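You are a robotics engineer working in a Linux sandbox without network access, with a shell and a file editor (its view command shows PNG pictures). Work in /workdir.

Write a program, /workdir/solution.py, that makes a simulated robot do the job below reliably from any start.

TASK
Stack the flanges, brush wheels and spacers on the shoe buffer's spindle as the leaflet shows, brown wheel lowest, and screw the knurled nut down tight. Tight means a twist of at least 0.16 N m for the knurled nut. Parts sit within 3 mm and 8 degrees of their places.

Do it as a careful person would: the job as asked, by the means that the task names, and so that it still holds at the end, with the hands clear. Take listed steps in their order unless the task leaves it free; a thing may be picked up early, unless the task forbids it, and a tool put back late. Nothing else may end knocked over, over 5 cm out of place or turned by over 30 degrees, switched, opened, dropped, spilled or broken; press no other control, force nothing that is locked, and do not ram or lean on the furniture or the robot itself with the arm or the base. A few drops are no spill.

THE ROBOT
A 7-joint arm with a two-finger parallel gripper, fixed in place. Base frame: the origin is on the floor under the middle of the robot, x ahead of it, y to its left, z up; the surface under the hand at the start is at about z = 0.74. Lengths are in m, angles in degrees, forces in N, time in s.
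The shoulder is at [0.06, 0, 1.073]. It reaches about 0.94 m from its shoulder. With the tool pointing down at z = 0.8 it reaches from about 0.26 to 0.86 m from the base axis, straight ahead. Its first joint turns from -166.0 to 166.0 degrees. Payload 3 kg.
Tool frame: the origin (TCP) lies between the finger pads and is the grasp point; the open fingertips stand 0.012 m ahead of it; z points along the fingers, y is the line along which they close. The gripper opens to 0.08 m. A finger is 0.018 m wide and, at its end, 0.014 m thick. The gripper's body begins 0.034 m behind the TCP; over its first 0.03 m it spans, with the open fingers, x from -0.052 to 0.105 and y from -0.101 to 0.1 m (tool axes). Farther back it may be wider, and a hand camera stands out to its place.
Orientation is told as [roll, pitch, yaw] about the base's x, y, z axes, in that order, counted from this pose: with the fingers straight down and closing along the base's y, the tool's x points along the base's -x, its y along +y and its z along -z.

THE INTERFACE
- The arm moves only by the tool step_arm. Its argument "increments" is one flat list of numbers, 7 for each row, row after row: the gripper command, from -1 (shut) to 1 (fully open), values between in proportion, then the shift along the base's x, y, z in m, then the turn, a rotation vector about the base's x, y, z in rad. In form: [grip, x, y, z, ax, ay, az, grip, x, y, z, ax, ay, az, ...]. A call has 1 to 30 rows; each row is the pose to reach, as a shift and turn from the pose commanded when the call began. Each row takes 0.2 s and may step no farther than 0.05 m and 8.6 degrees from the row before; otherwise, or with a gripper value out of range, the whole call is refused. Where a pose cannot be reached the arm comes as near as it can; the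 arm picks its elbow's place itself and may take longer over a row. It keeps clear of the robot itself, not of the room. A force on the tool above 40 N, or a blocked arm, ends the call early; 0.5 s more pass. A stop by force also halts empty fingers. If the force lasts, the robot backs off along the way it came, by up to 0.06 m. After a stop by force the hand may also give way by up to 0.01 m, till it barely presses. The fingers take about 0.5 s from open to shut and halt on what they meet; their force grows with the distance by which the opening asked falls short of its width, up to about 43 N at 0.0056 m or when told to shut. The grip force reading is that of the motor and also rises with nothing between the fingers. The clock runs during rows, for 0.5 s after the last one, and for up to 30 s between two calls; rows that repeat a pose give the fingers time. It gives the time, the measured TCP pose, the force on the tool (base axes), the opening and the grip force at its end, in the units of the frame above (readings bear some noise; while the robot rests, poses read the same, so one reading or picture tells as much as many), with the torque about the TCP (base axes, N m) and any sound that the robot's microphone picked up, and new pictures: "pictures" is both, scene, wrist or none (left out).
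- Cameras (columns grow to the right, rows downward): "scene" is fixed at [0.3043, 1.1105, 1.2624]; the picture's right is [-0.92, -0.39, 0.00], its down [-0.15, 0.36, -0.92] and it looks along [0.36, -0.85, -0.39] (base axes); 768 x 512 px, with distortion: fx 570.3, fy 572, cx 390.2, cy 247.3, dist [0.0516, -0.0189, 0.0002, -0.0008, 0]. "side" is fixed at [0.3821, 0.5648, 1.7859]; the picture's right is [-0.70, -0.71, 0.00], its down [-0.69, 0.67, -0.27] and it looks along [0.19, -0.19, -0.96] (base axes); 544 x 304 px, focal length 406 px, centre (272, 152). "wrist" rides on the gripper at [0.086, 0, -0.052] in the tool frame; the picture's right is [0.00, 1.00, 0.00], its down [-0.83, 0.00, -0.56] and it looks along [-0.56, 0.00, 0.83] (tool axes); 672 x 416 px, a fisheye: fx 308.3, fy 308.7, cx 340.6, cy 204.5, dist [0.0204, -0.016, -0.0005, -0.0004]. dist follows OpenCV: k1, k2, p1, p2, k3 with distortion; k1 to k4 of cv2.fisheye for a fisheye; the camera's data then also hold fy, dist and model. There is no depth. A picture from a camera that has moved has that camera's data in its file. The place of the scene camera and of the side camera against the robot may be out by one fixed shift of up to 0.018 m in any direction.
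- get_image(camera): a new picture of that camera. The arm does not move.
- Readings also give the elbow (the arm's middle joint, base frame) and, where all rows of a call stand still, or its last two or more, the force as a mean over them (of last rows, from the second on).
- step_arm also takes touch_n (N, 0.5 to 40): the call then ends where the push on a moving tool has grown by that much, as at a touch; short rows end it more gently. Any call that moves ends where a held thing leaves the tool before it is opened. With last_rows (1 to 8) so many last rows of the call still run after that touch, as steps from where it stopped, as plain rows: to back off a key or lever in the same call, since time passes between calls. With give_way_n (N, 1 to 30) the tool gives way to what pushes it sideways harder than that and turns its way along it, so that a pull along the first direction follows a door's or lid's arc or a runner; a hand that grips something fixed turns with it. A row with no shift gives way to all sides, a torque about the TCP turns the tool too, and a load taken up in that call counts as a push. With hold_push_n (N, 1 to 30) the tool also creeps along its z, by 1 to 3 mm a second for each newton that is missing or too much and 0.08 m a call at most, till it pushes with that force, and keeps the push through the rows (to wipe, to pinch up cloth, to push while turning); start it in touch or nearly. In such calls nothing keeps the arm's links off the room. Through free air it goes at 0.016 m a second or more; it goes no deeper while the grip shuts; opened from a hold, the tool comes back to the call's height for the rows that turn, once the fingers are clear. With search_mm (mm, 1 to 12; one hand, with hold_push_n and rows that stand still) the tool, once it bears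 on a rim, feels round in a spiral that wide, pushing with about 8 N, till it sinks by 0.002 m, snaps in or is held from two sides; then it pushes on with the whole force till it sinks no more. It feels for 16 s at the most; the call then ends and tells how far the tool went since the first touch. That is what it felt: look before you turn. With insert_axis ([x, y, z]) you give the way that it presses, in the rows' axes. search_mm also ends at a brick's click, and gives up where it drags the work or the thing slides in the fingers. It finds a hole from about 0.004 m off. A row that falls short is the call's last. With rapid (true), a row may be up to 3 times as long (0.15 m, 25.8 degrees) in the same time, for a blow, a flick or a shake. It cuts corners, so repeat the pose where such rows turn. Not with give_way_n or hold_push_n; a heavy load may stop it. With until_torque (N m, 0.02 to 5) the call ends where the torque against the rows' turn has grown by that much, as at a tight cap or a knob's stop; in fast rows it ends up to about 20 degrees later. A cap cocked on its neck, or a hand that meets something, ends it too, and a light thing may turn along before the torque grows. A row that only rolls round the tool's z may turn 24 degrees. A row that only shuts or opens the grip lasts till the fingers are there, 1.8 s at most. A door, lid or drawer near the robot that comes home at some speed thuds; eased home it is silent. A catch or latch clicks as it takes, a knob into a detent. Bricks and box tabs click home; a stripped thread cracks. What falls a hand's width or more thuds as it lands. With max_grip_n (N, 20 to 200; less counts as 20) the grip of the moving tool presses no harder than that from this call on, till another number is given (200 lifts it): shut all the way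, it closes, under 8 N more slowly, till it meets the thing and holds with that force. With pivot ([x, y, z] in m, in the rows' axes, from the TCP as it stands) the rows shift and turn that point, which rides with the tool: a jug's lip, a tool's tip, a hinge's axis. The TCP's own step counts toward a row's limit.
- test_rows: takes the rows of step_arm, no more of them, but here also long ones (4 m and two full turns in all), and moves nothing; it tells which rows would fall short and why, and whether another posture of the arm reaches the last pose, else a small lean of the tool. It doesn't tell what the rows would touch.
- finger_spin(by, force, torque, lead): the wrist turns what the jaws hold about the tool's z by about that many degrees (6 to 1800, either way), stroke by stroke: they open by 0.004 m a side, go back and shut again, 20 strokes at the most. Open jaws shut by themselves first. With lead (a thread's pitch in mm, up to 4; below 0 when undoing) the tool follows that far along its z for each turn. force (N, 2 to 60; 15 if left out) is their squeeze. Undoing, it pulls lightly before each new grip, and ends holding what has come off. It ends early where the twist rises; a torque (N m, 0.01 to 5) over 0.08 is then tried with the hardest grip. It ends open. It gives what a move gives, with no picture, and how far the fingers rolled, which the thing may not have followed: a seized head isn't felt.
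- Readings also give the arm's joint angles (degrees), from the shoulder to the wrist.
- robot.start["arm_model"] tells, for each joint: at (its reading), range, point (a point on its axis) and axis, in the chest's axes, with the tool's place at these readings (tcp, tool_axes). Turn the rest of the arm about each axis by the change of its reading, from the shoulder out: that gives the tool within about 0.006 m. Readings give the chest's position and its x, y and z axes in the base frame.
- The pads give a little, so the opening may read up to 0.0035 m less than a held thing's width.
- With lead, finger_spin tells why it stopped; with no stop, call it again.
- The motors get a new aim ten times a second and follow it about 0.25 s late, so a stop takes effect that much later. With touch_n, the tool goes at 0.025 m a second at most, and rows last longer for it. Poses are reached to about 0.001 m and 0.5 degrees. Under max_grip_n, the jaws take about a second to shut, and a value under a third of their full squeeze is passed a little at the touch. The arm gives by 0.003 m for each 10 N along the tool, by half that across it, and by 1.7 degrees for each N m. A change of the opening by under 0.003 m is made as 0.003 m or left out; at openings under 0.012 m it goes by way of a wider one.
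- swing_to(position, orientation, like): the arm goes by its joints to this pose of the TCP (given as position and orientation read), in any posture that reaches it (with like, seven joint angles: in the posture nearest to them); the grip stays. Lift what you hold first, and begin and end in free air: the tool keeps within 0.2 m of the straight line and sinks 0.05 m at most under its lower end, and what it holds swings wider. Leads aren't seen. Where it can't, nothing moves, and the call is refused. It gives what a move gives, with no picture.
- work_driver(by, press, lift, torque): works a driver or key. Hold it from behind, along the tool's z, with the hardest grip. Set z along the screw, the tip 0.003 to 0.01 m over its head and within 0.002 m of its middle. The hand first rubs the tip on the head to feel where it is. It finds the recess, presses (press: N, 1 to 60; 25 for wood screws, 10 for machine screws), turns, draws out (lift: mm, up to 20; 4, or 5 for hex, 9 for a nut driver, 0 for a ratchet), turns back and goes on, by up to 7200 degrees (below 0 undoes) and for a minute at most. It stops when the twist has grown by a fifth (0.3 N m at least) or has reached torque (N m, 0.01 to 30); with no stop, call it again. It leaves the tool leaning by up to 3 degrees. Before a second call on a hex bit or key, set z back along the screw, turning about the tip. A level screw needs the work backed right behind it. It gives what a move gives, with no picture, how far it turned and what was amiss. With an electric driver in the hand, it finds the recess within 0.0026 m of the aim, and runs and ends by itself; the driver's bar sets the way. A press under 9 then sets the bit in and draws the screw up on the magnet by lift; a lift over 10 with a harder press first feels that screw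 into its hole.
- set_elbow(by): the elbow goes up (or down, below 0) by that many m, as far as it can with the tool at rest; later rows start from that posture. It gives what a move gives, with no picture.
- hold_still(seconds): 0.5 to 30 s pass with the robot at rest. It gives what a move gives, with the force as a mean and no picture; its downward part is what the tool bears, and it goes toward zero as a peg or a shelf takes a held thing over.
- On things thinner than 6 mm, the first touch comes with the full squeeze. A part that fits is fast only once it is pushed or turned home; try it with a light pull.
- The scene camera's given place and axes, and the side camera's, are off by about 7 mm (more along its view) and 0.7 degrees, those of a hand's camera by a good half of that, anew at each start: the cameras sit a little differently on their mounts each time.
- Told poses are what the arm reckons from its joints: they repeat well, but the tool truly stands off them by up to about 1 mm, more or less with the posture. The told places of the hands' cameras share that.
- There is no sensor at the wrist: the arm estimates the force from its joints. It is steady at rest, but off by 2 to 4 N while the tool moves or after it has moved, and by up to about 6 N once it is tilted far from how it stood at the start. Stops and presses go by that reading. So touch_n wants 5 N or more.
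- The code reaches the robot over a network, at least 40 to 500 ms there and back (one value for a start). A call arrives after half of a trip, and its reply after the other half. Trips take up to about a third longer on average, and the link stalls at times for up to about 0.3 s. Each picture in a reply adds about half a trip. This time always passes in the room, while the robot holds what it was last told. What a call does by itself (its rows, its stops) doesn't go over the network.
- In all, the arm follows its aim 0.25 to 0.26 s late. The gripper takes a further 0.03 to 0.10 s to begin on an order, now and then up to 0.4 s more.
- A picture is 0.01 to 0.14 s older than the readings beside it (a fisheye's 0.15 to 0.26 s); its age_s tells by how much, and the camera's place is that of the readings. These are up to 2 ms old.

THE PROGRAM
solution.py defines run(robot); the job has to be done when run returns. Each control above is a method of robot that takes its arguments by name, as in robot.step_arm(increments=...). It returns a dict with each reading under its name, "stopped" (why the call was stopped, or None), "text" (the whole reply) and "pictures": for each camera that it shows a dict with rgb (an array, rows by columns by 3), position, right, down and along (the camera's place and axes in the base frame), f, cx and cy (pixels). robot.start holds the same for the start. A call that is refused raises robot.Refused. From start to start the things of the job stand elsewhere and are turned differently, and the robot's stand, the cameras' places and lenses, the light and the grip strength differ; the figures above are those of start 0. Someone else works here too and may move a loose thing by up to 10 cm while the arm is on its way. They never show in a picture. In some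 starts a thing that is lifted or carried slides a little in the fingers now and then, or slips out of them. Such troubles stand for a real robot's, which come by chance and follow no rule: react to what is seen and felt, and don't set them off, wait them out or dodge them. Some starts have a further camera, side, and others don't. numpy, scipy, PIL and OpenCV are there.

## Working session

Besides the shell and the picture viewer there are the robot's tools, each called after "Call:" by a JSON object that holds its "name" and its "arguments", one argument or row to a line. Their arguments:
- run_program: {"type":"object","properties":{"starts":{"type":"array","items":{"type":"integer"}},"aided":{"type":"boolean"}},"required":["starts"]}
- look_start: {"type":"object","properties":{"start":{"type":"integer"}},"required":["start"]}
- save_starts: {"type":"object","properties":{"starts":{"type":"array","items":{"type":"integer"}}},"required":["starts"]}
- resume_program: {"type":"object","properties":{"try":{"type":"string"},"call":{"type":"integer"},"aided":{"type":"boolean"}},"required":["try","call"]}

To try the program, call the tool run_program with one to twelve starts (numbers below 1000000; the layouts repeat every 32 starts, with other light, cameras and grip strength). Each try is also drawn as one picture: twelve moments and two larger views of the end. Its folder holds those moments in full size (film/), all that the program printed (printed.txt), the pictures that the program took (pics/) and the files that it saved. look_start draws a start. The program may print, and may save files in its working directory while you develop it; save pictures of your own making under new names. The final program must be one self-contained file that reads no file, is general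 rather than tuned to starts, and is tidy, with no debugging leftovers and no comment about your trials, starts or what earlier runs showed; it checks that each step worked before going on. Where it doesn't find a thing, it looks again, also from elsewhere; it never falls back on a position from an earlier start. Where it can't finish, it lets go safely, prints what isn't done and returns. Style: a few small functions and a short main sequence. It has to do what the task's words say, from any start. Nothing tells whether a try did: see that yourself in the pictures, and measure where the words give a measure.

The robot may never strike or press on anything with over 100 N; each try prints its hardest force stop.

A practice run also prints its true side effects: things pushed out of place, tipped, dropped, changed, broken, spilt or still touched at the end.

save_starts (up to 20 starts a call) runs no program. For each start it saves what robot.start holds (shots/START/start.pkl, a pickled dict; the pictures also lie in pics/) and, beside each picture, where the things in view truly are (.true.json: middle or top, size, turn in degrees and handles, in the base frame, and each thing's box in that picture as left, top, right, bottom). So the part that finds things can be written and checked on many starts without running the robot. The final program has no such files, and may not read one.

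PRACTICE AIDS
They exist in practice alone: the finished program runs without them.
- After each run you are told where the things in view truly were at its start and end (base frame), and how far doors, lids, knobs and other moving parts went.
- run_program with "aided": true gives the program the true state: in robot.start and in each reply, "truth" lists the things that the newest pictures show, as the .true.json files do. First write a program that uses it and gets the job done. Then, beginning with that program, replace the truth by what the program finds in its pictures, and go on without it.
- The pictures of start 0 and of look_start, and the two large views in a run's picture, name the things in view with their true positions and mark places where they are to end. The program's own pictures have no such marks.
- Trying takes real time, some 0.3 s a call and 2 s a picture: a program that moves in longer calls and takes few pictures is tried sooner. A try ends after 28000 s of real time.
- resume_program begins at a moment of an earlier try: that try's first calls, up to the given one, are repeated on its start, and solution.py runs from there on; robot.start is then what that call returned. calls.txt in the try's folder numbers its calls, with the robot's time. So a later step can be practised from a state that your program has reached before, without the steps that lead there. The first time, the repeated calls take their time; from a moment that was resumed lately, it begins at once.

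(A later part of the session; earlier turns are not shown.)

View /workdir/runs/037_start89/film.png

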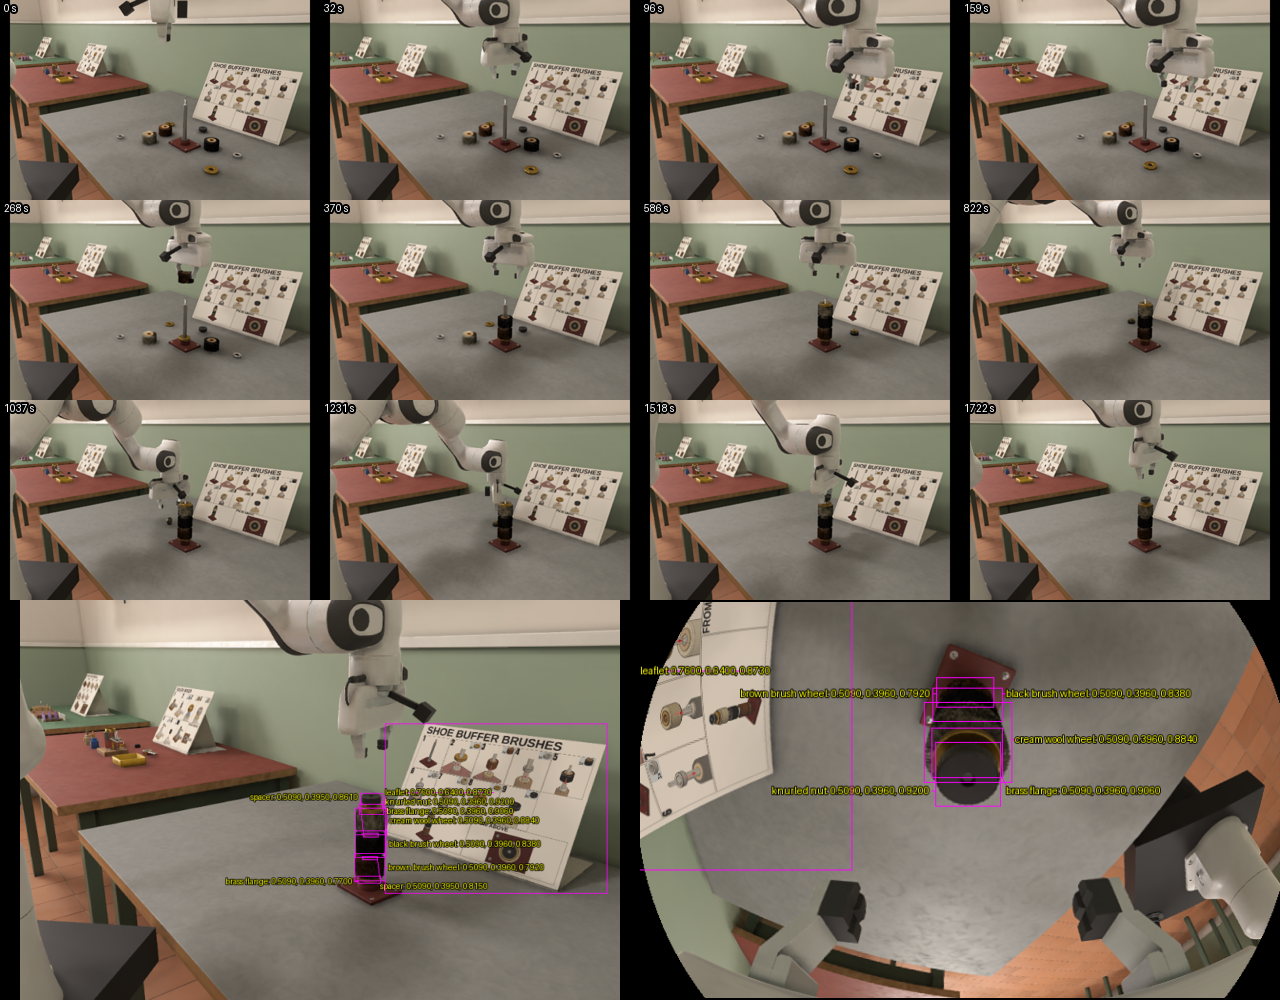

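View /workdir/runs/037_start91/film.png

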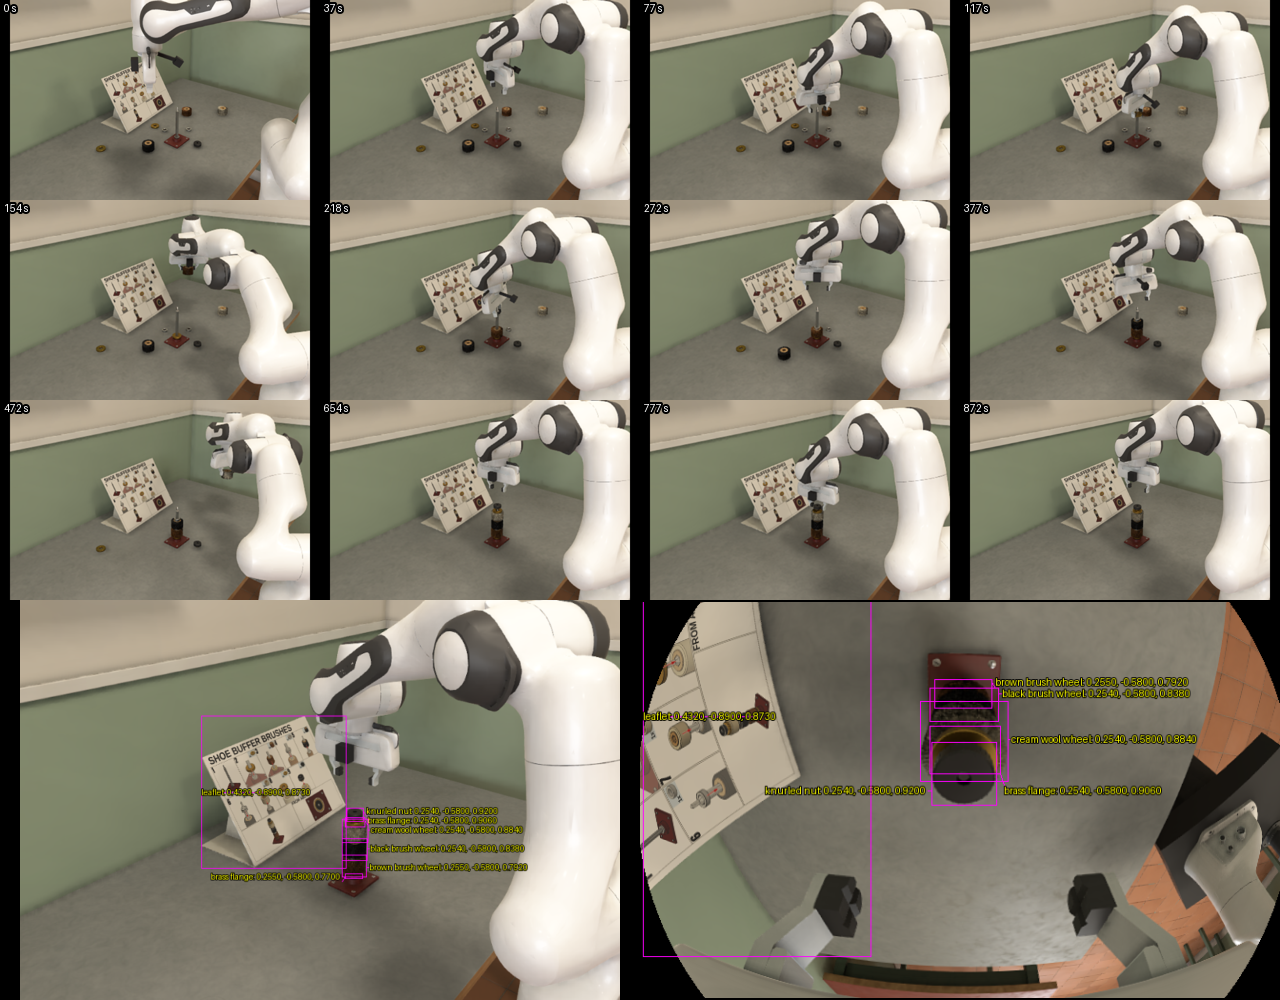

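Call:
{"name": "run_program", "arguments": {
  "starts": [92,93,94,95,96,97,98,99,100,101,102,103]
}}

```text
start 92: the program ran to its end; ended at 677 s after 241 calls; force stops 0; side effects: none; picture: runs/038_start92/film.png
truly, at the start (base frame, m): brass flange middle [0.331, 0.701, 0.744], turned -33.0 degrees; brown brush wheel middle [0.429, 0.42, 0.758], turned 24.0 degrees; spacer middle [0.618, 0.231, 0.745], turned -108.0 degrees; black brush wheel middle [0.243, 0.855, 0.758], turned 109.0 degrees; spacer middle [0.595, 0.575, 0.745], turned 105.0 degrees; cream wool wheel middle [0.728, 0.429, 0.758], turned -27.0 degrees; brass flange middle [0.434, 0.273, 0.744], turned -40.0 degrees; knurled nut middle [0.501, 0.456, 0.749], turned 69.0 degrees
truly, at the end (base frame, m): brass flange middle [0.438, 0.537, 0.77], turned -46.0 degrees; brown brush wheel middle [0.439, 0.537, 0.792], turned 18.0 degrees; spacer middle [0.438, 0.537, 0.861], turned -75.0 degrees; black brush wheel middle [0.438, 0.538, 0.838], turned 75.0 degrees; spacer middle [0.439, 0.537, 0.815], turned 125.0 degrees; cream wool wheel middle [0.438, 0.537, 0.884], turned 14.0 degrees; brass flange middle [0.438, 0.537, 0.906], turned -22.0 degrees; knurled nut middle [0.438, 0.537, 0.92], turned 79.0 degrees; leaflet middle [0.6, 0.797, 0.873], turned -52.0 degrees
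The nut stands a twist of 0.46 N m
All is stacked and tight

start 93: the program ran to its end; ended at 725 s after 261 calls; force stops 0; side effects: none; picture: runs/038_start93/film.png
truly, at the start (base frame, m): brass flange middle [0.747, 0.095, 0.744], turned 25.0 degrees; brown brush wheel middle [0.672, 0.183, 0.758], turned -12.0 degrees; spacer middle [0.505, 0.124, 0.745], turned -160.0 degrees; black brush wheel middle [0.559, 0.395, 0.758], turned -62.0 degrees; spacer middle [0.775, 0.166, 0.745], turned 134.0 degrees; cream wool wheel middle [0.551, 0.252, 0.758], turned -48.0 degrees; brass flange middle [0.739, -0.18, 0.744], turned -24.0 degrees; knurled nut middle [0.418, 0.029, 0.749], turned -76.0 degrees
truly, at the end (base frame, m): brass flange middle [0.59, 0.07, 0.77], turned 26.0 degrees; brown brush wheel middle [0.59, 0.07, 0.792], turned -35.0 degrees; spacer middle [0.59, 0.069, 0.815], turned -169.0 degrees; black brush wheel middle [0.59, 0.07, 0.838], turned -89.0 degrees; spacer middle [0.59, 0.07, 0.861], turned 129.0 degrees; cream wool wheel middle [0.59, 0.07, 0.884], turned -90.0 degrees; brass flange middle [0.59, 0.07, 0.906], turned -1.0 degrees; knurled nut middle [0.59, 0.07, 0.92], turned -73.0 degrees; leaflet middle [0.914, 0.051, 0.873], turned -90.0 degrees
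Looking again: the brown brush wheel is not where it was
The nut stands a twist of 0.52 N m
All is stacked and tight

start 94: the program ran to its end; ended at 676 s after 239 calls; force stops 0; side effects: none; picture: runs/038_start94/film.png
truly, at the start (base frame, m): brass flange middle [0.341, -0.43, 0.744], turned 119.0 degrees; brown brush wheel middle [0.491, -0.719, 0.758], turned -174.0 degrees; spacer middle [0.594, -0.554, 0.745], turned -42.0 degrees; black brush wheel middle [0.725, -0.338, 0.758], turned 46.0 degrees; spacer middle [0.413, -0.515, 0.745], turned 127.0 degrees; cream wool wheel middle [0.413, -0.626, 0.758], turned 144.0 degrees; brass flange middle [0.328, -0.57, 0.744], turned -89.0 degrees; knurled nut middle [0.704, -0.502, 0.749], turned 116.0 degrees
truly, at the end (base frame, m): brass flange middle [0.501, -0.545, 0.906], turned 125.0 degrees; brown brush wheel middle [0.502, -0.545, 0.792], turned -135.0 degrees; spacer middle [0.502, -0.545, 0.815], turned -27.0 degrees; black brush wheel middle [0.502, -0.544, 0.838], turned 45.0 degrees; spacer middle [0.502, -0.545, 0.861], turned 131.0 degrees; cream wool wheel middle [0.502, -0.545, 0.884], turned 166.0 degrees; brass flange middle [0.501, -0.545, 0.77], turned -75.0 degrees; knurled nut middle [0.502, -0.545, 0.92], turned 102.0 degrees; leaflet middle [0.748, -0.766, 0.873], turned -132.0 degrees
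The nut stands a twist of 0.52 N m
All is stacked and tight

start 95: the program ran to its end; ended at 1199 s after 430 calls; force stops 0; side effects: none; picture: runs/038_start95/film.png
truly, at the start (base frame, m): brass flange middle [0.349, 0.419, 0.744], turned -80.0 degrees; brown brush wheel middle [0.784, 0.323, 0.758], turned -172.0 degrees; spacer middle [0.448, 0.406, 0.745], turned 46.0 degrees; black brush wheel middle [0.473, 0.514, 0.758], turned 140.0 degrees; spacer middle [0.547, 0.276, 0.745], turned 119.0 degrees; cream wool wheel middle [0.687, 0.478, 0.758], turned -37.0 degrees; brass flange middle [0.818, 0.216, 0.744], turned 132.0 degrees; knurled nut middle [0.617, 0.636, 0.749], turned 120.0 degrees
truly, at the end (base frame, m): brass flange middle [0.615, 0.361, 0.906], turned -102.0 degrees; brown brush wheel middle [0.615, 0.361, 0.792], turned -165.0 degrees; spacer middle [0.615, 0.361, 0.861], turned 30.0 degrees; black brush wheel middle [0.615, 0.361, 0.838], turned 133.0 degrees; spacer middle [0.615, 0.361, 0.815], turned 124.0 degrees; cream wool wheel middle [0.615, 0.361, 0.884], turned -45.0 degrees; brass flange middle [0.616, 0.36, 0.77], turned 150.0 degrees; knurled nut middle [0.708, 0.665, 0.749], turned 116.0 degrees; leaflet middle [0.932, 0.488, 0.873], turned -45.0 degrees
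Looking again: the knurled nut is not where it was
Looking again: there is no room to get at the knurled nut
Looking again: there is no room to get at the knurled nut
Looking again: there is no room to get at the knurled nut
Looking again: there is no room to get at the knurled nut
Looking again: there is no room to get at the knurled nut
Looking again: there is no room to get at the knurled nut
Looking again: there is no room to get at the knurled nut
Looking again: there is no room to get at the knurled nut
Looking again: there is no room to get at the knurled nut
Looking again: there is no room to get at the knurled nut
Not done: knurled nut

start 96: the program ran to its end; ended at 740 s after 238 calls; force stops 0; side effects: none; picture: runs/038_start96/film.png
truly, at the start (base frame, m): brass flange middle [0.683, 0.356, 0.744], turned -142.0 degrees; brown brush wheel middle [0.496, 0.242, 0.758], turned -109.0 degrees; spacer middle [0.54, 0.486, 0.745], turned 33.0 degrees; black brush wheel middle [0.655, 0.612, 0.758], turned -154.0 degrees; spacer middle [0.72, 0.27, 0.745], turned 180.0 degrees; cream wool wheel middle [0.659, 0.2, 0.758], turned -70.0 degrees; brass flange middle [0.588, 0.106, 0.744], turned 89.0 degrees; knurled nut middle [0.468, 0.571, 0.749], turned -178.0 degrees
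truly, at the end (base frame, m): brass flange middle [0.59, 0.37, 0.77], turned -138.0 degrees; brown brush wheel middle [0.59, 0.37, 0.792], turned -88.0 degrees; spacer middle [0.59, 0.37, 0.815], turned 22.0 degrees; black brush wheel middle [0.59, 0.37, 0.838], turned -149.0 degrees; spacer middle [0.59, 0.37, 0.861], turned -168.0 degrees; cream wool wheel middle [0.59, 0.37, 0.884], turned -30.0 degrees; brass flange middle [0.59, 0.37, 0.906], turned 112.0 degrees; knurled nut middle [0.59, 0.37, 0.92], turned 162.0 degrees; leaflet middle [0.947, 0.442, 0.873], turned -95.0 degrees
The nut stands a twist of 0.50 N m
All is stacked and tight

start 97: the program ran to its end; ended at 832 s after 296 calls; force stops 0; side effects: none; picture: runs/038_start97/film.png
truly, at the start (base frame, m): brass flange middle [0.376, 0.715, 0.744], turned -58.0 degrees; brown brush wheel middle [0.452, 0.336, 0.758], turned 150.0 degrees; spacer middle [0.623, 0.489, 0.745], turned -113.0 degrees; black brush wheel middle [0.351, 0.839, 0.758], turned -79.0 degrees; spacer middle [0.346, 0.563, 0.745], turned -156.0 degrees; cream wool wheel middle [0.772, 0.446, 0.758], turned -149.0 degrees; brass flange middle [0.672, 0.314, 0.744], turned 154.0 degrees; knurled nut middle [0.33, 0.457, 0.749], turned 166.0 degrees
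truly, at the end (base frame, m): brass flange middle [0.473, 0.502, 0.77], turned -73.0 degrees; brown brush wheel middle [0.474, 0.502, 0.792], turned -159.0 degrees; spacer middle [0.474, 0.502, 0.861], turned -84.0 degrees; black brush wheel middle [0.474, 0.502, 0.838], turned -105.0 degrees; spacer middle [0.474, 0.502, 0.815], turned -162.0 degrees; cream wool wheel middle [0.474, 0.502, 0.884], turned -105.0 degrees; brass flange middle [0.474, 0.502, 0.906], turned 177.0 degrees; knurled nut middle [0.474, 0.502, 0.92], turned 157.0 degrees; leaflet middle [0.682, 0.779, 0.873], turned -54.0 degrees
Looking again: the brown brush wheel slipped out of the fingers
Looking again: the spacer slipped out of the fingers
The nut stands a twist of 0.42 N m
All is stacked and tight

start 98: the program ran to its end; ended at 773 s after 296 calls; force stops 0; side effects: none; picture: runs/038_start98/film.png
truly, at the start (base frame, m): brass flange middle [0.548, 0.439, 0.744], turned 117.0 degrees; brown brush wheel middle [0.477, 0.247, 0.758], turned -165.0 degrees; spacer middle [0.386, 0.173, 0.745], turned -75.0 degrees; black brush wheel middle [0.474, 0.554, 0.758], turned -103.0 degrees; spacer middle [0.679, 0.319, 0.745], turned 129.0 degrees; cream wool wheel middle [0.661, 0.131, 0.758], turned 14.0 degrees; brass flange middle [0.761, 0.123, 0.744], turned 44.0 degrees; knurled nut middle [0.723, 0.231, 0.749], turned 142.0 degrees
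truly, at the end (base frame, m): brass flange middle [0.59, 0.27, 0.77], turned 102.0 degrees; brown brush wheel middle [0.589, 0.27, 0.792], turned -150.0 degrees; spacer middle [0.59, 0.27, 0.861], turned -44.0 degrees; black brush wheel middle [0.59, 0.27, 0.838], turned -150.0 degrees; spacer middle [0.59, 0.27, 0.815], turned 136.0 degrees; cream wool wheel middle [0.59, 0.27, 0.884], turned 29.0 degrees; brass flange middle [0.59, 0.27, 0.906], turned 61.0 degrees; knurled nut middle [0.59, 0.27, 0.92], turned 142.0 degrees; leaflet middle [0.927, 0.258, 0.873], turned -90.0 degrees
Looking again: the brown brush wheel slipped out of the fingers
Looking again: the spacer slipped out of the fingers
The nut stands a twist of 0.47 N m
All is stacked and tight

start 99: the program ran to its end; ended at 713 s after 263 calls; force stops 0; side effects: none; picture: runs/038_start99/film.png
truly, at the start (base frame, m): brass flange middle [0.661, 0.253, 0.744], turned -60.0 degrees; brown brush wheel middle [0.567, 0.23, 0.758], turned -36.0 degrees; spacer middle [0.749, 0.087, 0.745], turned -2.0 degrees; black brush wheel middle [0.418, 0.363, 0.758], turned -28.0 degrees; spacer middle [0.539, 0.585, 0.745], turned 68.0 degrees; cream wool wheel middle [0.383, 0.127, 0.758], turned -2.0 degrees; brass flange middle [0.75, 0.208, 0.744], turned 50.0 degrees; knurled nut middle [0.692, 0.323, 0.749], turned 109.0 degrees
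truly, at the end (base frame, m): brass flange middle [0.589, 0.37, 0.77], turned -48.0 degrees; brown brush wheel middle [0.59, 0.37, 0.792], turned -30.0 degrees; spacer middle [0.59, 0.37, 0.861], turned 27.0 degrees; black brush wheel middle [0.59, 0.37, 0.838], turned -30.0 degrees; spacer middle [0.591, 0.37, 0.815], turned 45.0 degrees; cream wool wheel middle [0.59, 0.37, 0.884], turned 30.0 degrees; brass flange middle [0.59, 0.37, 0.906], turned 67.0 degrees; knurled nut middle [0.59, 0.37, 0.92], turned 118.0 degrees; leaflet middle [0.935, 0.286, 0.873], turned -89.0 degrees
Looking again: the hand met something
The nut stands a twist of 0.55 N m
All is stacked and tight

start 100: the program ran to its end; ended at 700 s after 266 calls; force stops 0; side effects: none; picture: runs/038_start100/film.png
truly, at the start (base frame, m): brass flange middle [0.373, 0.301, 0.744], turned 42.0 degrees; brown brush wheel middle [0.592, 0.117, 0.758], turned 118.0 degrees; spacer middle [0.696, -0.024, 0.745], turned 13.0 degrees; black brush wheel middle [0.518, 0.396, 0.758], turned -111.0 degrees; spacer middle [0.612, 0.423, 0.745], turned -74.0 degrees; cream wool wheel middle [0.476, 0.033, 0.758], turned -82.0 degrees; brass flange middle [0.725, 0.232, 0.744], turned 64.0 degrees; knurled nut middle [0.598, 0.483, 0.749], turned 75.0 degrees
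truly, at the end (base frame, m): brass flange middle [0.59, 0.27, 0.906], turned 26.0 degrees; brown brush wheel middle [0.59, 0.27, 0.792], turned 150.0 degrees; spacer middle [0.59, 0.269, 0.861], turned 42.0 degrees; black brush wheel middle [0.59, 0.27, 0.838], turned -150.0 degrees; spacer middle [0.589, 0.27, 0.815], turned -85.0 degrees; cream wool wheel middle [0.59, 0.27, 0.884], turned -89.0 degrees; brass flange middle [0.59, 0.27, 0.77], turned 71.0 degrees; knurled nut middle [0.59, 0.27, 0.92], turned 59.0 degrees; leaflet middle [0.936, 0.225, 0.873], turned -92.0 degrees
Looking again: the brass flange slipped out of the fingers
The nut stands a twist of 0.53 N m
All is stacked and tight

start 101: the program ran to its end; ended at 3466 s after 982 calls; force stops 0; side effects: none; picture: runs/038_start101/film.png
truly, at the start (base frame, m): brass flange middle [0.403, 0.451, 0.744], turned -106.0 degrees; brown brush wheel middle [0.597, 0.332, 0.758], turned -45.0 degrees; spacer middle [0.401, 0.568, 0.745], turned 73.0 degrees; black brush wheel middle [0.672, 0.542, 0.758], turned -13.0 degrees; spacer middle [0.496, 0.342, 0.745], turned 68.0 degrees; cream wool wheel middle [0.521, 0.689, 0.758], turned -117.0 degrees; brass flange middle [0.487, 0.431, 0.744], turned 142.0 degrees; knurled nut middle [0.429, 0.734, 0.749], turned -94.0 degrees
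truly, at the end (base frame, m): brass flange middle [0.544, 0.502, 0.906], turned -113.0 degrees; brown brush wheel middle [0.545, 0.502, 0.792], turned -45.0 degrees; spacer middle [0.545, 0.502, 0.815], turned 60.0 degrees; black brush wheel middle [0.545, 0.502, 0.838], turned -165.0 degrees; spacer middle [0.544, 0.502, 0.861], turned 74.0 degrees; cream wool wheel middle [0.545, 0.502, 0.884], turned -104.0 degrees; brass flange middle [0.544, 0.502, 0.77], turned 145.0 degrees; knurled nut middle [0.452, 0.861, 0.749], turned 110.0 degrees
Looking again: the knurled nut slipped out of the fingers
Looking again: there is no room to get at the knurled nut
Looking again: the knurled nut is not to be seen
Looking again: the knurled nut is not to be seen
Looking again: the knurled nut is not to be seen
Looking again: there is no room to get at the knurled nut
Looking again: the knurled nut is not to be seen
Looking again: the knurled nut is not to be seen
Looking again: the knurled nut is not to be seen
Looking again: the knurled nut is not to be seen
Looking again: the knurled nut is not to be seen
Looking again: the knurled nut is not to be seen
Not done: knurled nut

start 102: the program ran to its end; ended at 769 s after 292 calls; force stops 0; side effects: none; picture: runs/038_start102/film.png
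truly, at the start (base frame, m): brass flange middle [0.73, 0.162, 0.744], turned -81.0 degrees; brown brush wheel middle [0.688, 0.028, 0.758], turned 6.0 degrees; spacer middle [0.502, 0.111, 0.745], turned 179.0 degrees; black brush wheel middle [0.585, 0.503, 0.758], turned -123.0 degrees; spacer middle [0.44, 0.524, 0.745], turned 36.0 degrees; cream wool wheel middle [0.593, 0.096, 0.758], turned -3.0 degrees; brass flange middle [0.687, 0.293, 0.744], turned -58.0 degrees; knurled nut middle [0.494, 0.398, 0.749], turned 52.0 degrees
truly, at the end (base frame, m): brass flange middle [0.59, 0.27, 0.906], turned -67.0 degrees; brown brush wheel middle [0.59, 0.27, 0.792], turned 28.0 degrees; spacer middle [0.59, 0.27, 0.815], turned 147.0 degrees; black brush wheel middle [0.59, 0.271, 0.838], turned -150.0 degrees; spacer middle [0.59, 0.27, 0.861], turned -28.0 degrees; cream wool wheel middle [0.59, 0.27, 0.884], turned 30.0 degrees; brass flange middle [0.59, 0.27, 0.77], turned -56.0 degrees; knurled nut middle [0.59, 0.27, 0.92], turned 36.0 degrees; leaflet middle [0.935, 0.342, 0.873], turned -87.0 degrees
Looking again: the spacer slipped out of the fingers
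Looking again: the spacer slipped out of the fingers
The nut stands a twist of 0.55 N m
All is stacked and tight

start 103: the program ran to its end; ended at 836 s after 293 calls; force stops 0; side effects: none; picture: runs/038_start103/film.png
truly, at the start (base frame, m): brass flange middle [0.481, 0.358, 0.744], turned -173.0 degrees; brown brush wheel middle [0.855, 0.26, 0.758], turned 148.0 degrees; spacer middle [0.667, 0.369, 0.745], turned -129.0 degrees; black brush wheel middle [0.391, 0.675, 0.758], turned -177.0 degrees; spacer middle [0.408, 0.579, 0.745], turned -61.0 degrees; cream wool wheel middle [0.498, 0.622, 0.758], turned -100.0 degrees; brass flange middle [0.632, 0.285, 0.744], turned -180.0 degrees; knurled nut middle [0.702, 0.533, 0.749], turned 171.0 degrees
truly, at the end (base frame, m): brass flange middle [0.58, 0.467, 0.77], turned -172.0 degrees; brown brush wheel middle [0.58, 0.467, 0.792], turned -165.0 degrees; spacer middle [0.579, 0.467, 0.815], turned -117.0 degrees; black brush wheel middle [0.58, 0.466, 0.838], turned 136.0 degrees; spacer middle [0.579, 0.467, 0.861], turned -82.0 degrees; cream wool wheel middle [0.58, 0.467, 0.884], turned -105.0 degrees; brass flange middle [0.579, 0.467, 0.906], turned -165.0 degrees; knurled nut middle [0.58, 0.467, 0.92], turned 34.0 degrees; leaflet middle [0.765, 0.72, 0.873], turned -48.0 degrees
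The nut stands a twist of 0.39 N m
All is stacked and tight
```

View /workdir/runs/038_start95/film.png

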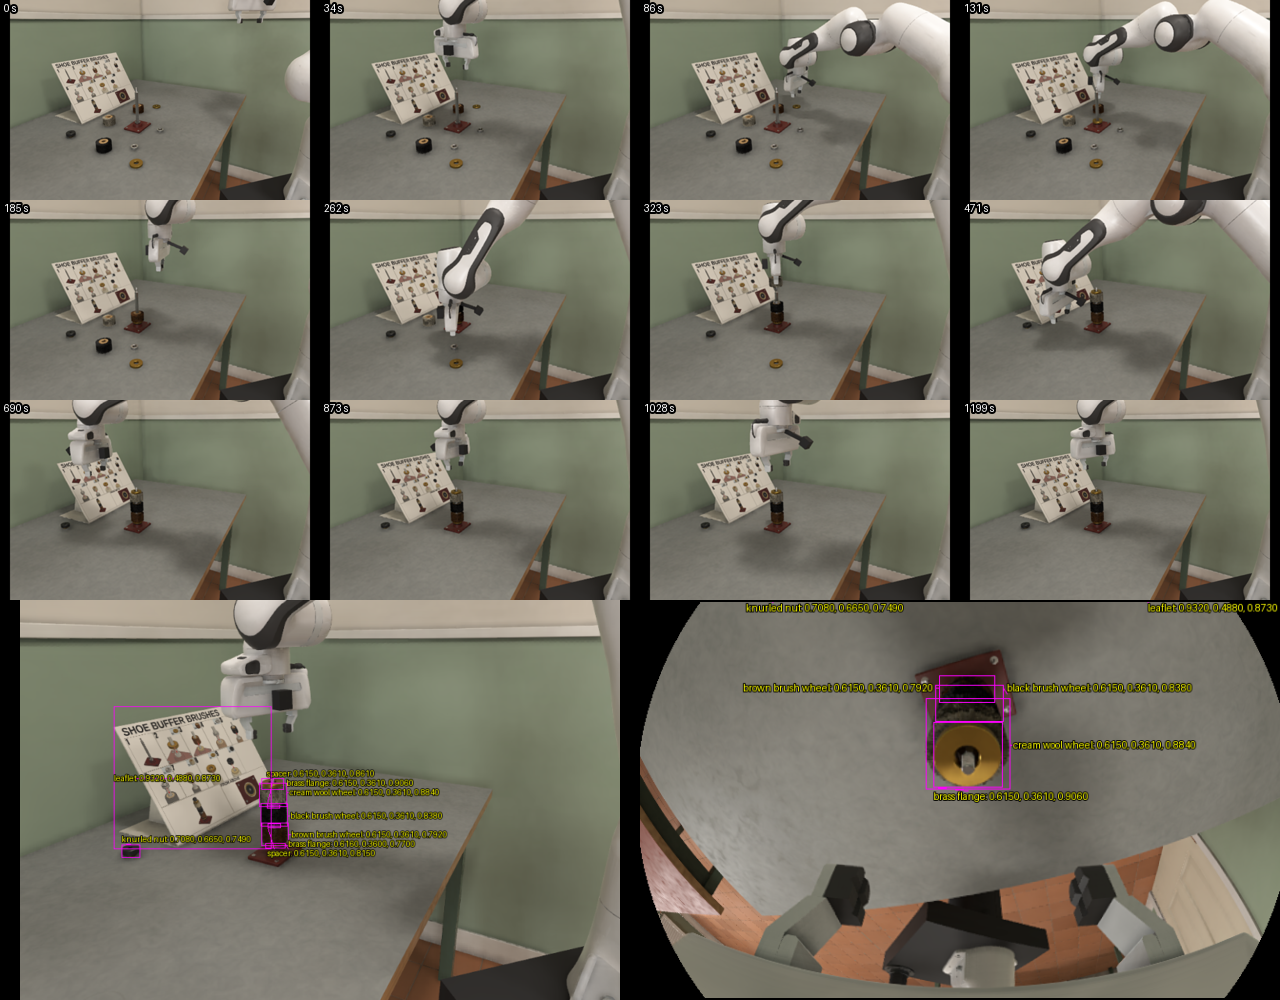

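View /workdir/runs/038_start101/film.png

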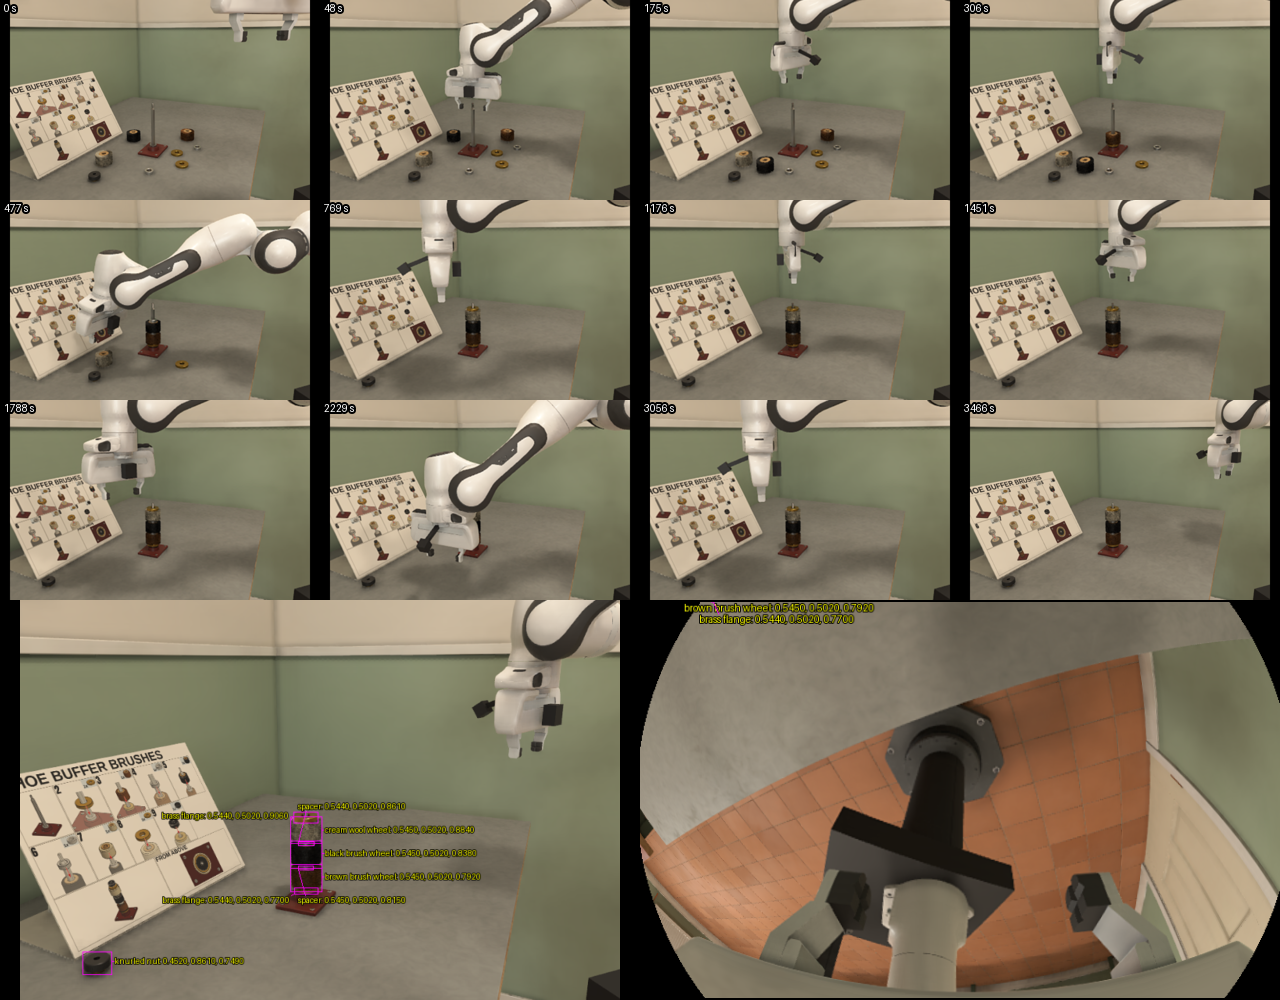

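```bash
cd /workdir && sed -n 78,300p src/d_plan.py; cat dev/lib.py; ls shots | tr '\n' ' '
```

```text
class Bench:
    """What is known of the things on the table, and of the hand camera's mount."""

    def __init__(self, mount, plate):
        self.mount, self.plate, self.leaflet = mount, plate, None
        self.todo, self.seat = list(STACK) + [NUT], COLLAR
        self.loose, self.table_spots, self.vain, self.looks = [], [], [], 0

    @property
    def girth(self):
        return 0.03 if self.seat > COLLAR + 2 * FLANGE.height else FLANGE.radius

    def fixed_distance(self, points):
        """To the spindle with its plate and stack, and to the wedge under the leaflet."""
        local = (points - at(self.plate, TABLE + PLATE_TOP)) @ about_z(self.plate[2])
        local[..., :2] = np.abs(local[..., :2]) - np.divide(PLATE, 2)
        gaps = [np.linalg.norm(np.maximum(local, 0), axis=-1), post_distance(points, self.plate, 0.008, TIP),
                post_distance(points, self.plate, self.girth, self.seat)]
        if self.leaflet is not None:
            foot, heading, half_width = self.leaflet
            back, side, up = np.moveaxis((points - foot) @ about_z(heading), -1, 0)
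            gaps.append(np.max([0.42 * up - 0.91 * back, np.abs(side) - half_width, up - 0.27], axis=0))
        return np.min(gaps, axis=0)

    def screens(self):
        """Points all over the stack, and all over the leaflet."""
        ring = unit(block((-1, 1), (-1, 1), (0, 0), 0.3)) * self.girth
        yield np.vstack([at(self.plate, TABLE + height) + ring for height in (COLLAR, self.seat + 0.002)])
        if self.leaflet is not None:
            foot, heading, half_width = self.leaflet
            sheet = block((-0.006, 0.13), (-half_width, half_width), (0, 0), 0.02)
            yield foot + (sheet + 2.1 * sheet[:, :1] * UP) @ about_z(heading).T

    def distance(self, points, but=None):
        """To everything but one loose part."""
        others = [post_distance(points, p.middle, p.kind.radius, p.middle[2] + p.kind.half_height(p.up) + 0.001 - TABLE)
                  for p in self.loose if p is not but]
        return np.min([self.fixed_distance(points)] + others, axis=0)

    def when_full(self, loose):
        full = copy(self)
        full.seat, full.loose = HEX_TOP, loose
        return full

    def missing(self, kind):
        return self.todo.count(kind) - sum(part.kind == kind for part in self.loose)


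Grasp = namedtuple("Grasp", "yaw tilt swing", defaults=[0, 0])
# offset: from the TCP to the part's foot, in the tool's axes; corner: of its bore, counted from the tool's yaw
Hold = namedtuple("Hold", "part grasp offset corner")


def opening_for(kind):
    return 2 * kind.radius + 0.014


def grasp_place(part, grasp):
    """The TCP's place for gripping a part."""
    tips = TABLE + part.kind.tips if part.stands else max(TABLE + 0.002, part.middle[2] - 0.006)
    lean = np.radians(abs(grasp.tilt))
    pad = np.array([np.clip(grasp.tilt / 5000, -0.004, 0.004), 0, 0.008])
    height = tips + FINGERTIP * np.cos(lean) + 0.009 * np.sin(lean)
    return at(part.middle - tool_axes(grasp.yaw, grasp.tilt) @ pad, height)


def righting(part, grasp):
    """The tilt that brings a gripped part nearest to upright, and the lean that it then keeps."""
    ahead, _, up = part.up @ about_z(grasp.yaw)
    wanted = grasp.tilt + np.degrees(np.arctan2(ahead, up))
    tilt = float(np.clip(wanted, TILTS[0], TILTS[-1]))
    return tilt, abs(wanted - tilt)


def clearance(links, bench, lowest, grasp, opening, but=None, least=0.0):
    """The smallest gap round the robot on its way down to a place; the hand and fingers may come closer."""
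    axes, finger, gap = tool_axes(grasp.yaw, grasp.tilt), FINGER + [0, opening / 2, 0], 1.0
    for share in (0, 1, 0.1, 0.2, 0.35, 0.5, 0.75):
        place = at(lowest, lowest[2] + share * (TABLE + TRAVEL - lowest[2]))
        hand, fingers = HAND @ axes.T + place, np.vstack([finger, finger * [1, -1, 1]]) @ axes.T + place
        gap = min(gap, 3 * bench.distance(fingers, but).min(), 2 * (hand[:, 2].min() - TABLE))
        gap = min(gap, 1.5 * bench.distance(hand, but).min()) if gap > least else gap
        q = links.solve(place, *grasp) if gap > least else None
        if q is None:
            return 0.0
        middles, radii = links.balls(q)
        gap = min(gap, (bench.distance(middles, but) - radii).min())
    return gap


def grasp_gap(links, bench, part, grasp, least=0.0):
    return clearance(links, bench, grasp_place(part, grasp), grasp, opening_for(part.kind), part, least)


def plan_grasp(links, bench, part):
    """The plainest grasp with room to spare, else the roomiest or None; and its clearance."""
    def askew(grasp):
        return abs(part.up @ about_z(grasp.yaw)[:, 1])

    def effort(grasp):
        plain = abs(grasp.yaw - liked) / 40 + abs(grasp.tilt) + abs(grasp.swing) / 2
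        return plain + 45 * (grasp.tilt > LOW_VIEW) + 100 * askew(grasp) + 5 * righting(part, grasp)[1]

    bearing, best = links.bearing(part.middle), (None, 0.004)
    liked = bearing + (30, 30, 30, 90, -30)[bench.looks % 5]   # another way round if it keeps failing
    grasps = [Grasp(bearing + turn, tilt, swing) for turn, tilt, swing in product(TURNS, TILTS, (0, -30, 30, -60, 60))]
    for grasp in sorted((grasp for grasp in grasps if askew(grasp) < 0.25), key=effort):
        best = max(best, (grasp, grasp_gap(links, bench, part, grasp, best[1])), key=lambda b: b[1])
        if best[1] > ROOMY:
            break
    return best


def plan_shove(links, bench, part):
    """How one open finger can move a part into the open, from behind it or else from on top of it:
    the TCP's place, the hand's turn and the way."""
    out, top = at(part.middle - at(bench.plate, 0), 0), part.middle[2] + part.kind.half_height(part.up)
    out, radius, best = unit(out) * np.sign(0.13 - np.linalg.norm(out)), part.kind.radius, (None, 0.002)
    ways = [about_z(veer) @ out for veer in (0, -40, 40, -75, 75)]
    touches = [(at(part.middle - way * (radius + 0.016), height), way, None)
               for height in TABLE + np.array([0.003, PLATE_TOP + 0.003]) if height < top - 0.003 for way in ways]
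    touches += [(at(part.middle + out * share * radius, top), way, part) for share in (0.3, 0.75) for way in ways[:3]]
    for (touch, way, on), tilt, swing, turn, side in product(touches, (-24, 24, -36, -48), (0, -45, 45),
                                                             TURNS, (-1, 1)):
        grasp = Grasp(links.bearing(part.middle) + turn, tilt, swing)
        place = touch - tool_axes(grasp.yaw, tilt) @ [0.009 * np.sign(tilt), 0.047 * side, FINGERTIP]
        gap = clearance(links, bench, place, grasp, 0.08, on, best[1])
        for gone in (0.03, 0.065) if gap > best[1] else ():
            gap = min(gap, clearance(links, bench, place + way * gone, grasp, 0.08, part, best[1]))
        dip = min(0.018, top - TABLE - 0.003) if on else 0
        best = max(best, ((place - UP * dip, grasp, way * 0.065), gap), key=lambda b: b[1])
        if best[1] > ROOMY / 2:
            break
    return best[0]


def plan_rest(links, bench, hold):
    """Where and how to stand a held part so that it is easy to take: between places known to be table."""
    kind, tilt, full = hold.part.kind, righting(hold.part, hold.grasp)[0], bench.when_full(bench.loose)
    best = (0.0, Part(kind, at(hold.part.middle, TABLE)), hold.grasp)
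    for (a, b), share, turn in product(combinations(bench.table_spots, 2), (0, 0.33, 0.67, 1), (30, 100, 170, -40)):
        part = Part(kind, a + share * (b - a))
        grasp = Grasp(links.bearing(part.foot) + turn, tilt)
        gap = min(0.04, full.distance(part.foot + UP * 0.008) - kind.radius - 0.015)
        for way, margin in ((grasp, 0.015), (grasp._replace(tilt=0), 0)):
            if gap > best[0]:
                room = grasp_gap(links, full, part, way, max(0.005, best[0] - margin))
                gap = min(gap, room + margin if room > 0.005 else 0)
        best = max(best, (gap, part, grasp), key=lambda b: b[0])
    return best[1:]


def plan_yaw(links, bench, hold):
    """A yaw at which the held part can go down the spindle, a wheel's bore in line with the shaft."""
    turn, bearing = hold.grasp.yaw - links.bearing(hold.part.foot), links.bearing(bench.plate)
    for yaw in bearing + np.array(sorted(range(-90, 181, 10), key=lambda t: abs(t - turn))):
        if hold.part.kind in WHEELS:
            yaw += wrap(bench.plate[2] - hold.corner - yaw, 60)
        place = at(bench.plate, 0) - tool_axes(yaw, hold.grasp.tilt) @ hold.offset
        postures = [links.solve(at(place, TABLE + h), yaw, hold.grasp.tilt) for h in (TRAVEL, TIP - PALM)]
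        if all(q is not None and q[3] > np.radians(45) for q in postures):
            return yaw
    return None
import pickle, glob, sys, os, json
os.environ['OMP_NUM_THREADS']='1'
import numpy as np, cv2
def loadv(f):
    d=pickle.load(open(f,'rb')); p=d['picture']
    p['rgb']=cv2.imdecode(np.frombuffer(p['rgb'],np.uint8),cv2.IMREAD_UNCHANGED); return d
def loadrun(r): return [loadv(f) for f in sorted(glob.glob(r+'/v*.pkl'))]
def src(*names):
    return '\n'.join(open('/workdir/src/'+n).read() for n in names)
def sheet(ims,cols,out,labels=None):
    ims=[np.ascontiguousarray(np.nan_to_num(i).clip(0,255).astype(np.uint8)) for i in ims]
    ims=[cv2.cvtColor(i,cv2.COLOR_GRAY2RGB) if i.ndim==2 else i for i in ims]
    h=max(i.shape[0] for i in ims); w=max(i.shape[1] for i in ims)
    ims=[cv2.copyMakeBorder(i,0,h-i.shape[0]+2,0,w-i.shape[1]+2,0) for i in ims]
    if labels:
        for i,l in zip(ims,labels): cv2.putText(i,str(l),(3,12),0,0.4,(255,255,0),1)
    while len(ims)%cols: ims.append(ims[0]*0)
    cv2.imwrite(out,np.vstack([np.hstack(ims[r:r+cols]) for r in range(0,len(ims),cols)])[:,:,::-1])
def truth(s):
    out=[]
    for f in glob.glob(f'/workdir/shots/{s%32}/pics/000_*.true.json'):
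        for t in json.load(open(f))['things']:
            if t['name']!='leaflet' and not any(u['centre']==t['centre'] for u in out): out.append(t)
    return out
0 1 10 11 12 13 14 15 16 17 18 19 2 20 21 22 23 24 25 26 27 28 29 3 30 31 4 5 6 7 8 9 
```

Call:
{"name": "save_starts", "arguments": {
  "starts": [95,101]
}}

```text
shots/95: start.pkl, pics/000_scene.true.json, pics/000_wrist.true.json, pics/000_side.true.json
shots/101: start.pkl, pics/000_scene.true.json, pics/000_wrist.true.json, pics/000_side.true.json
```

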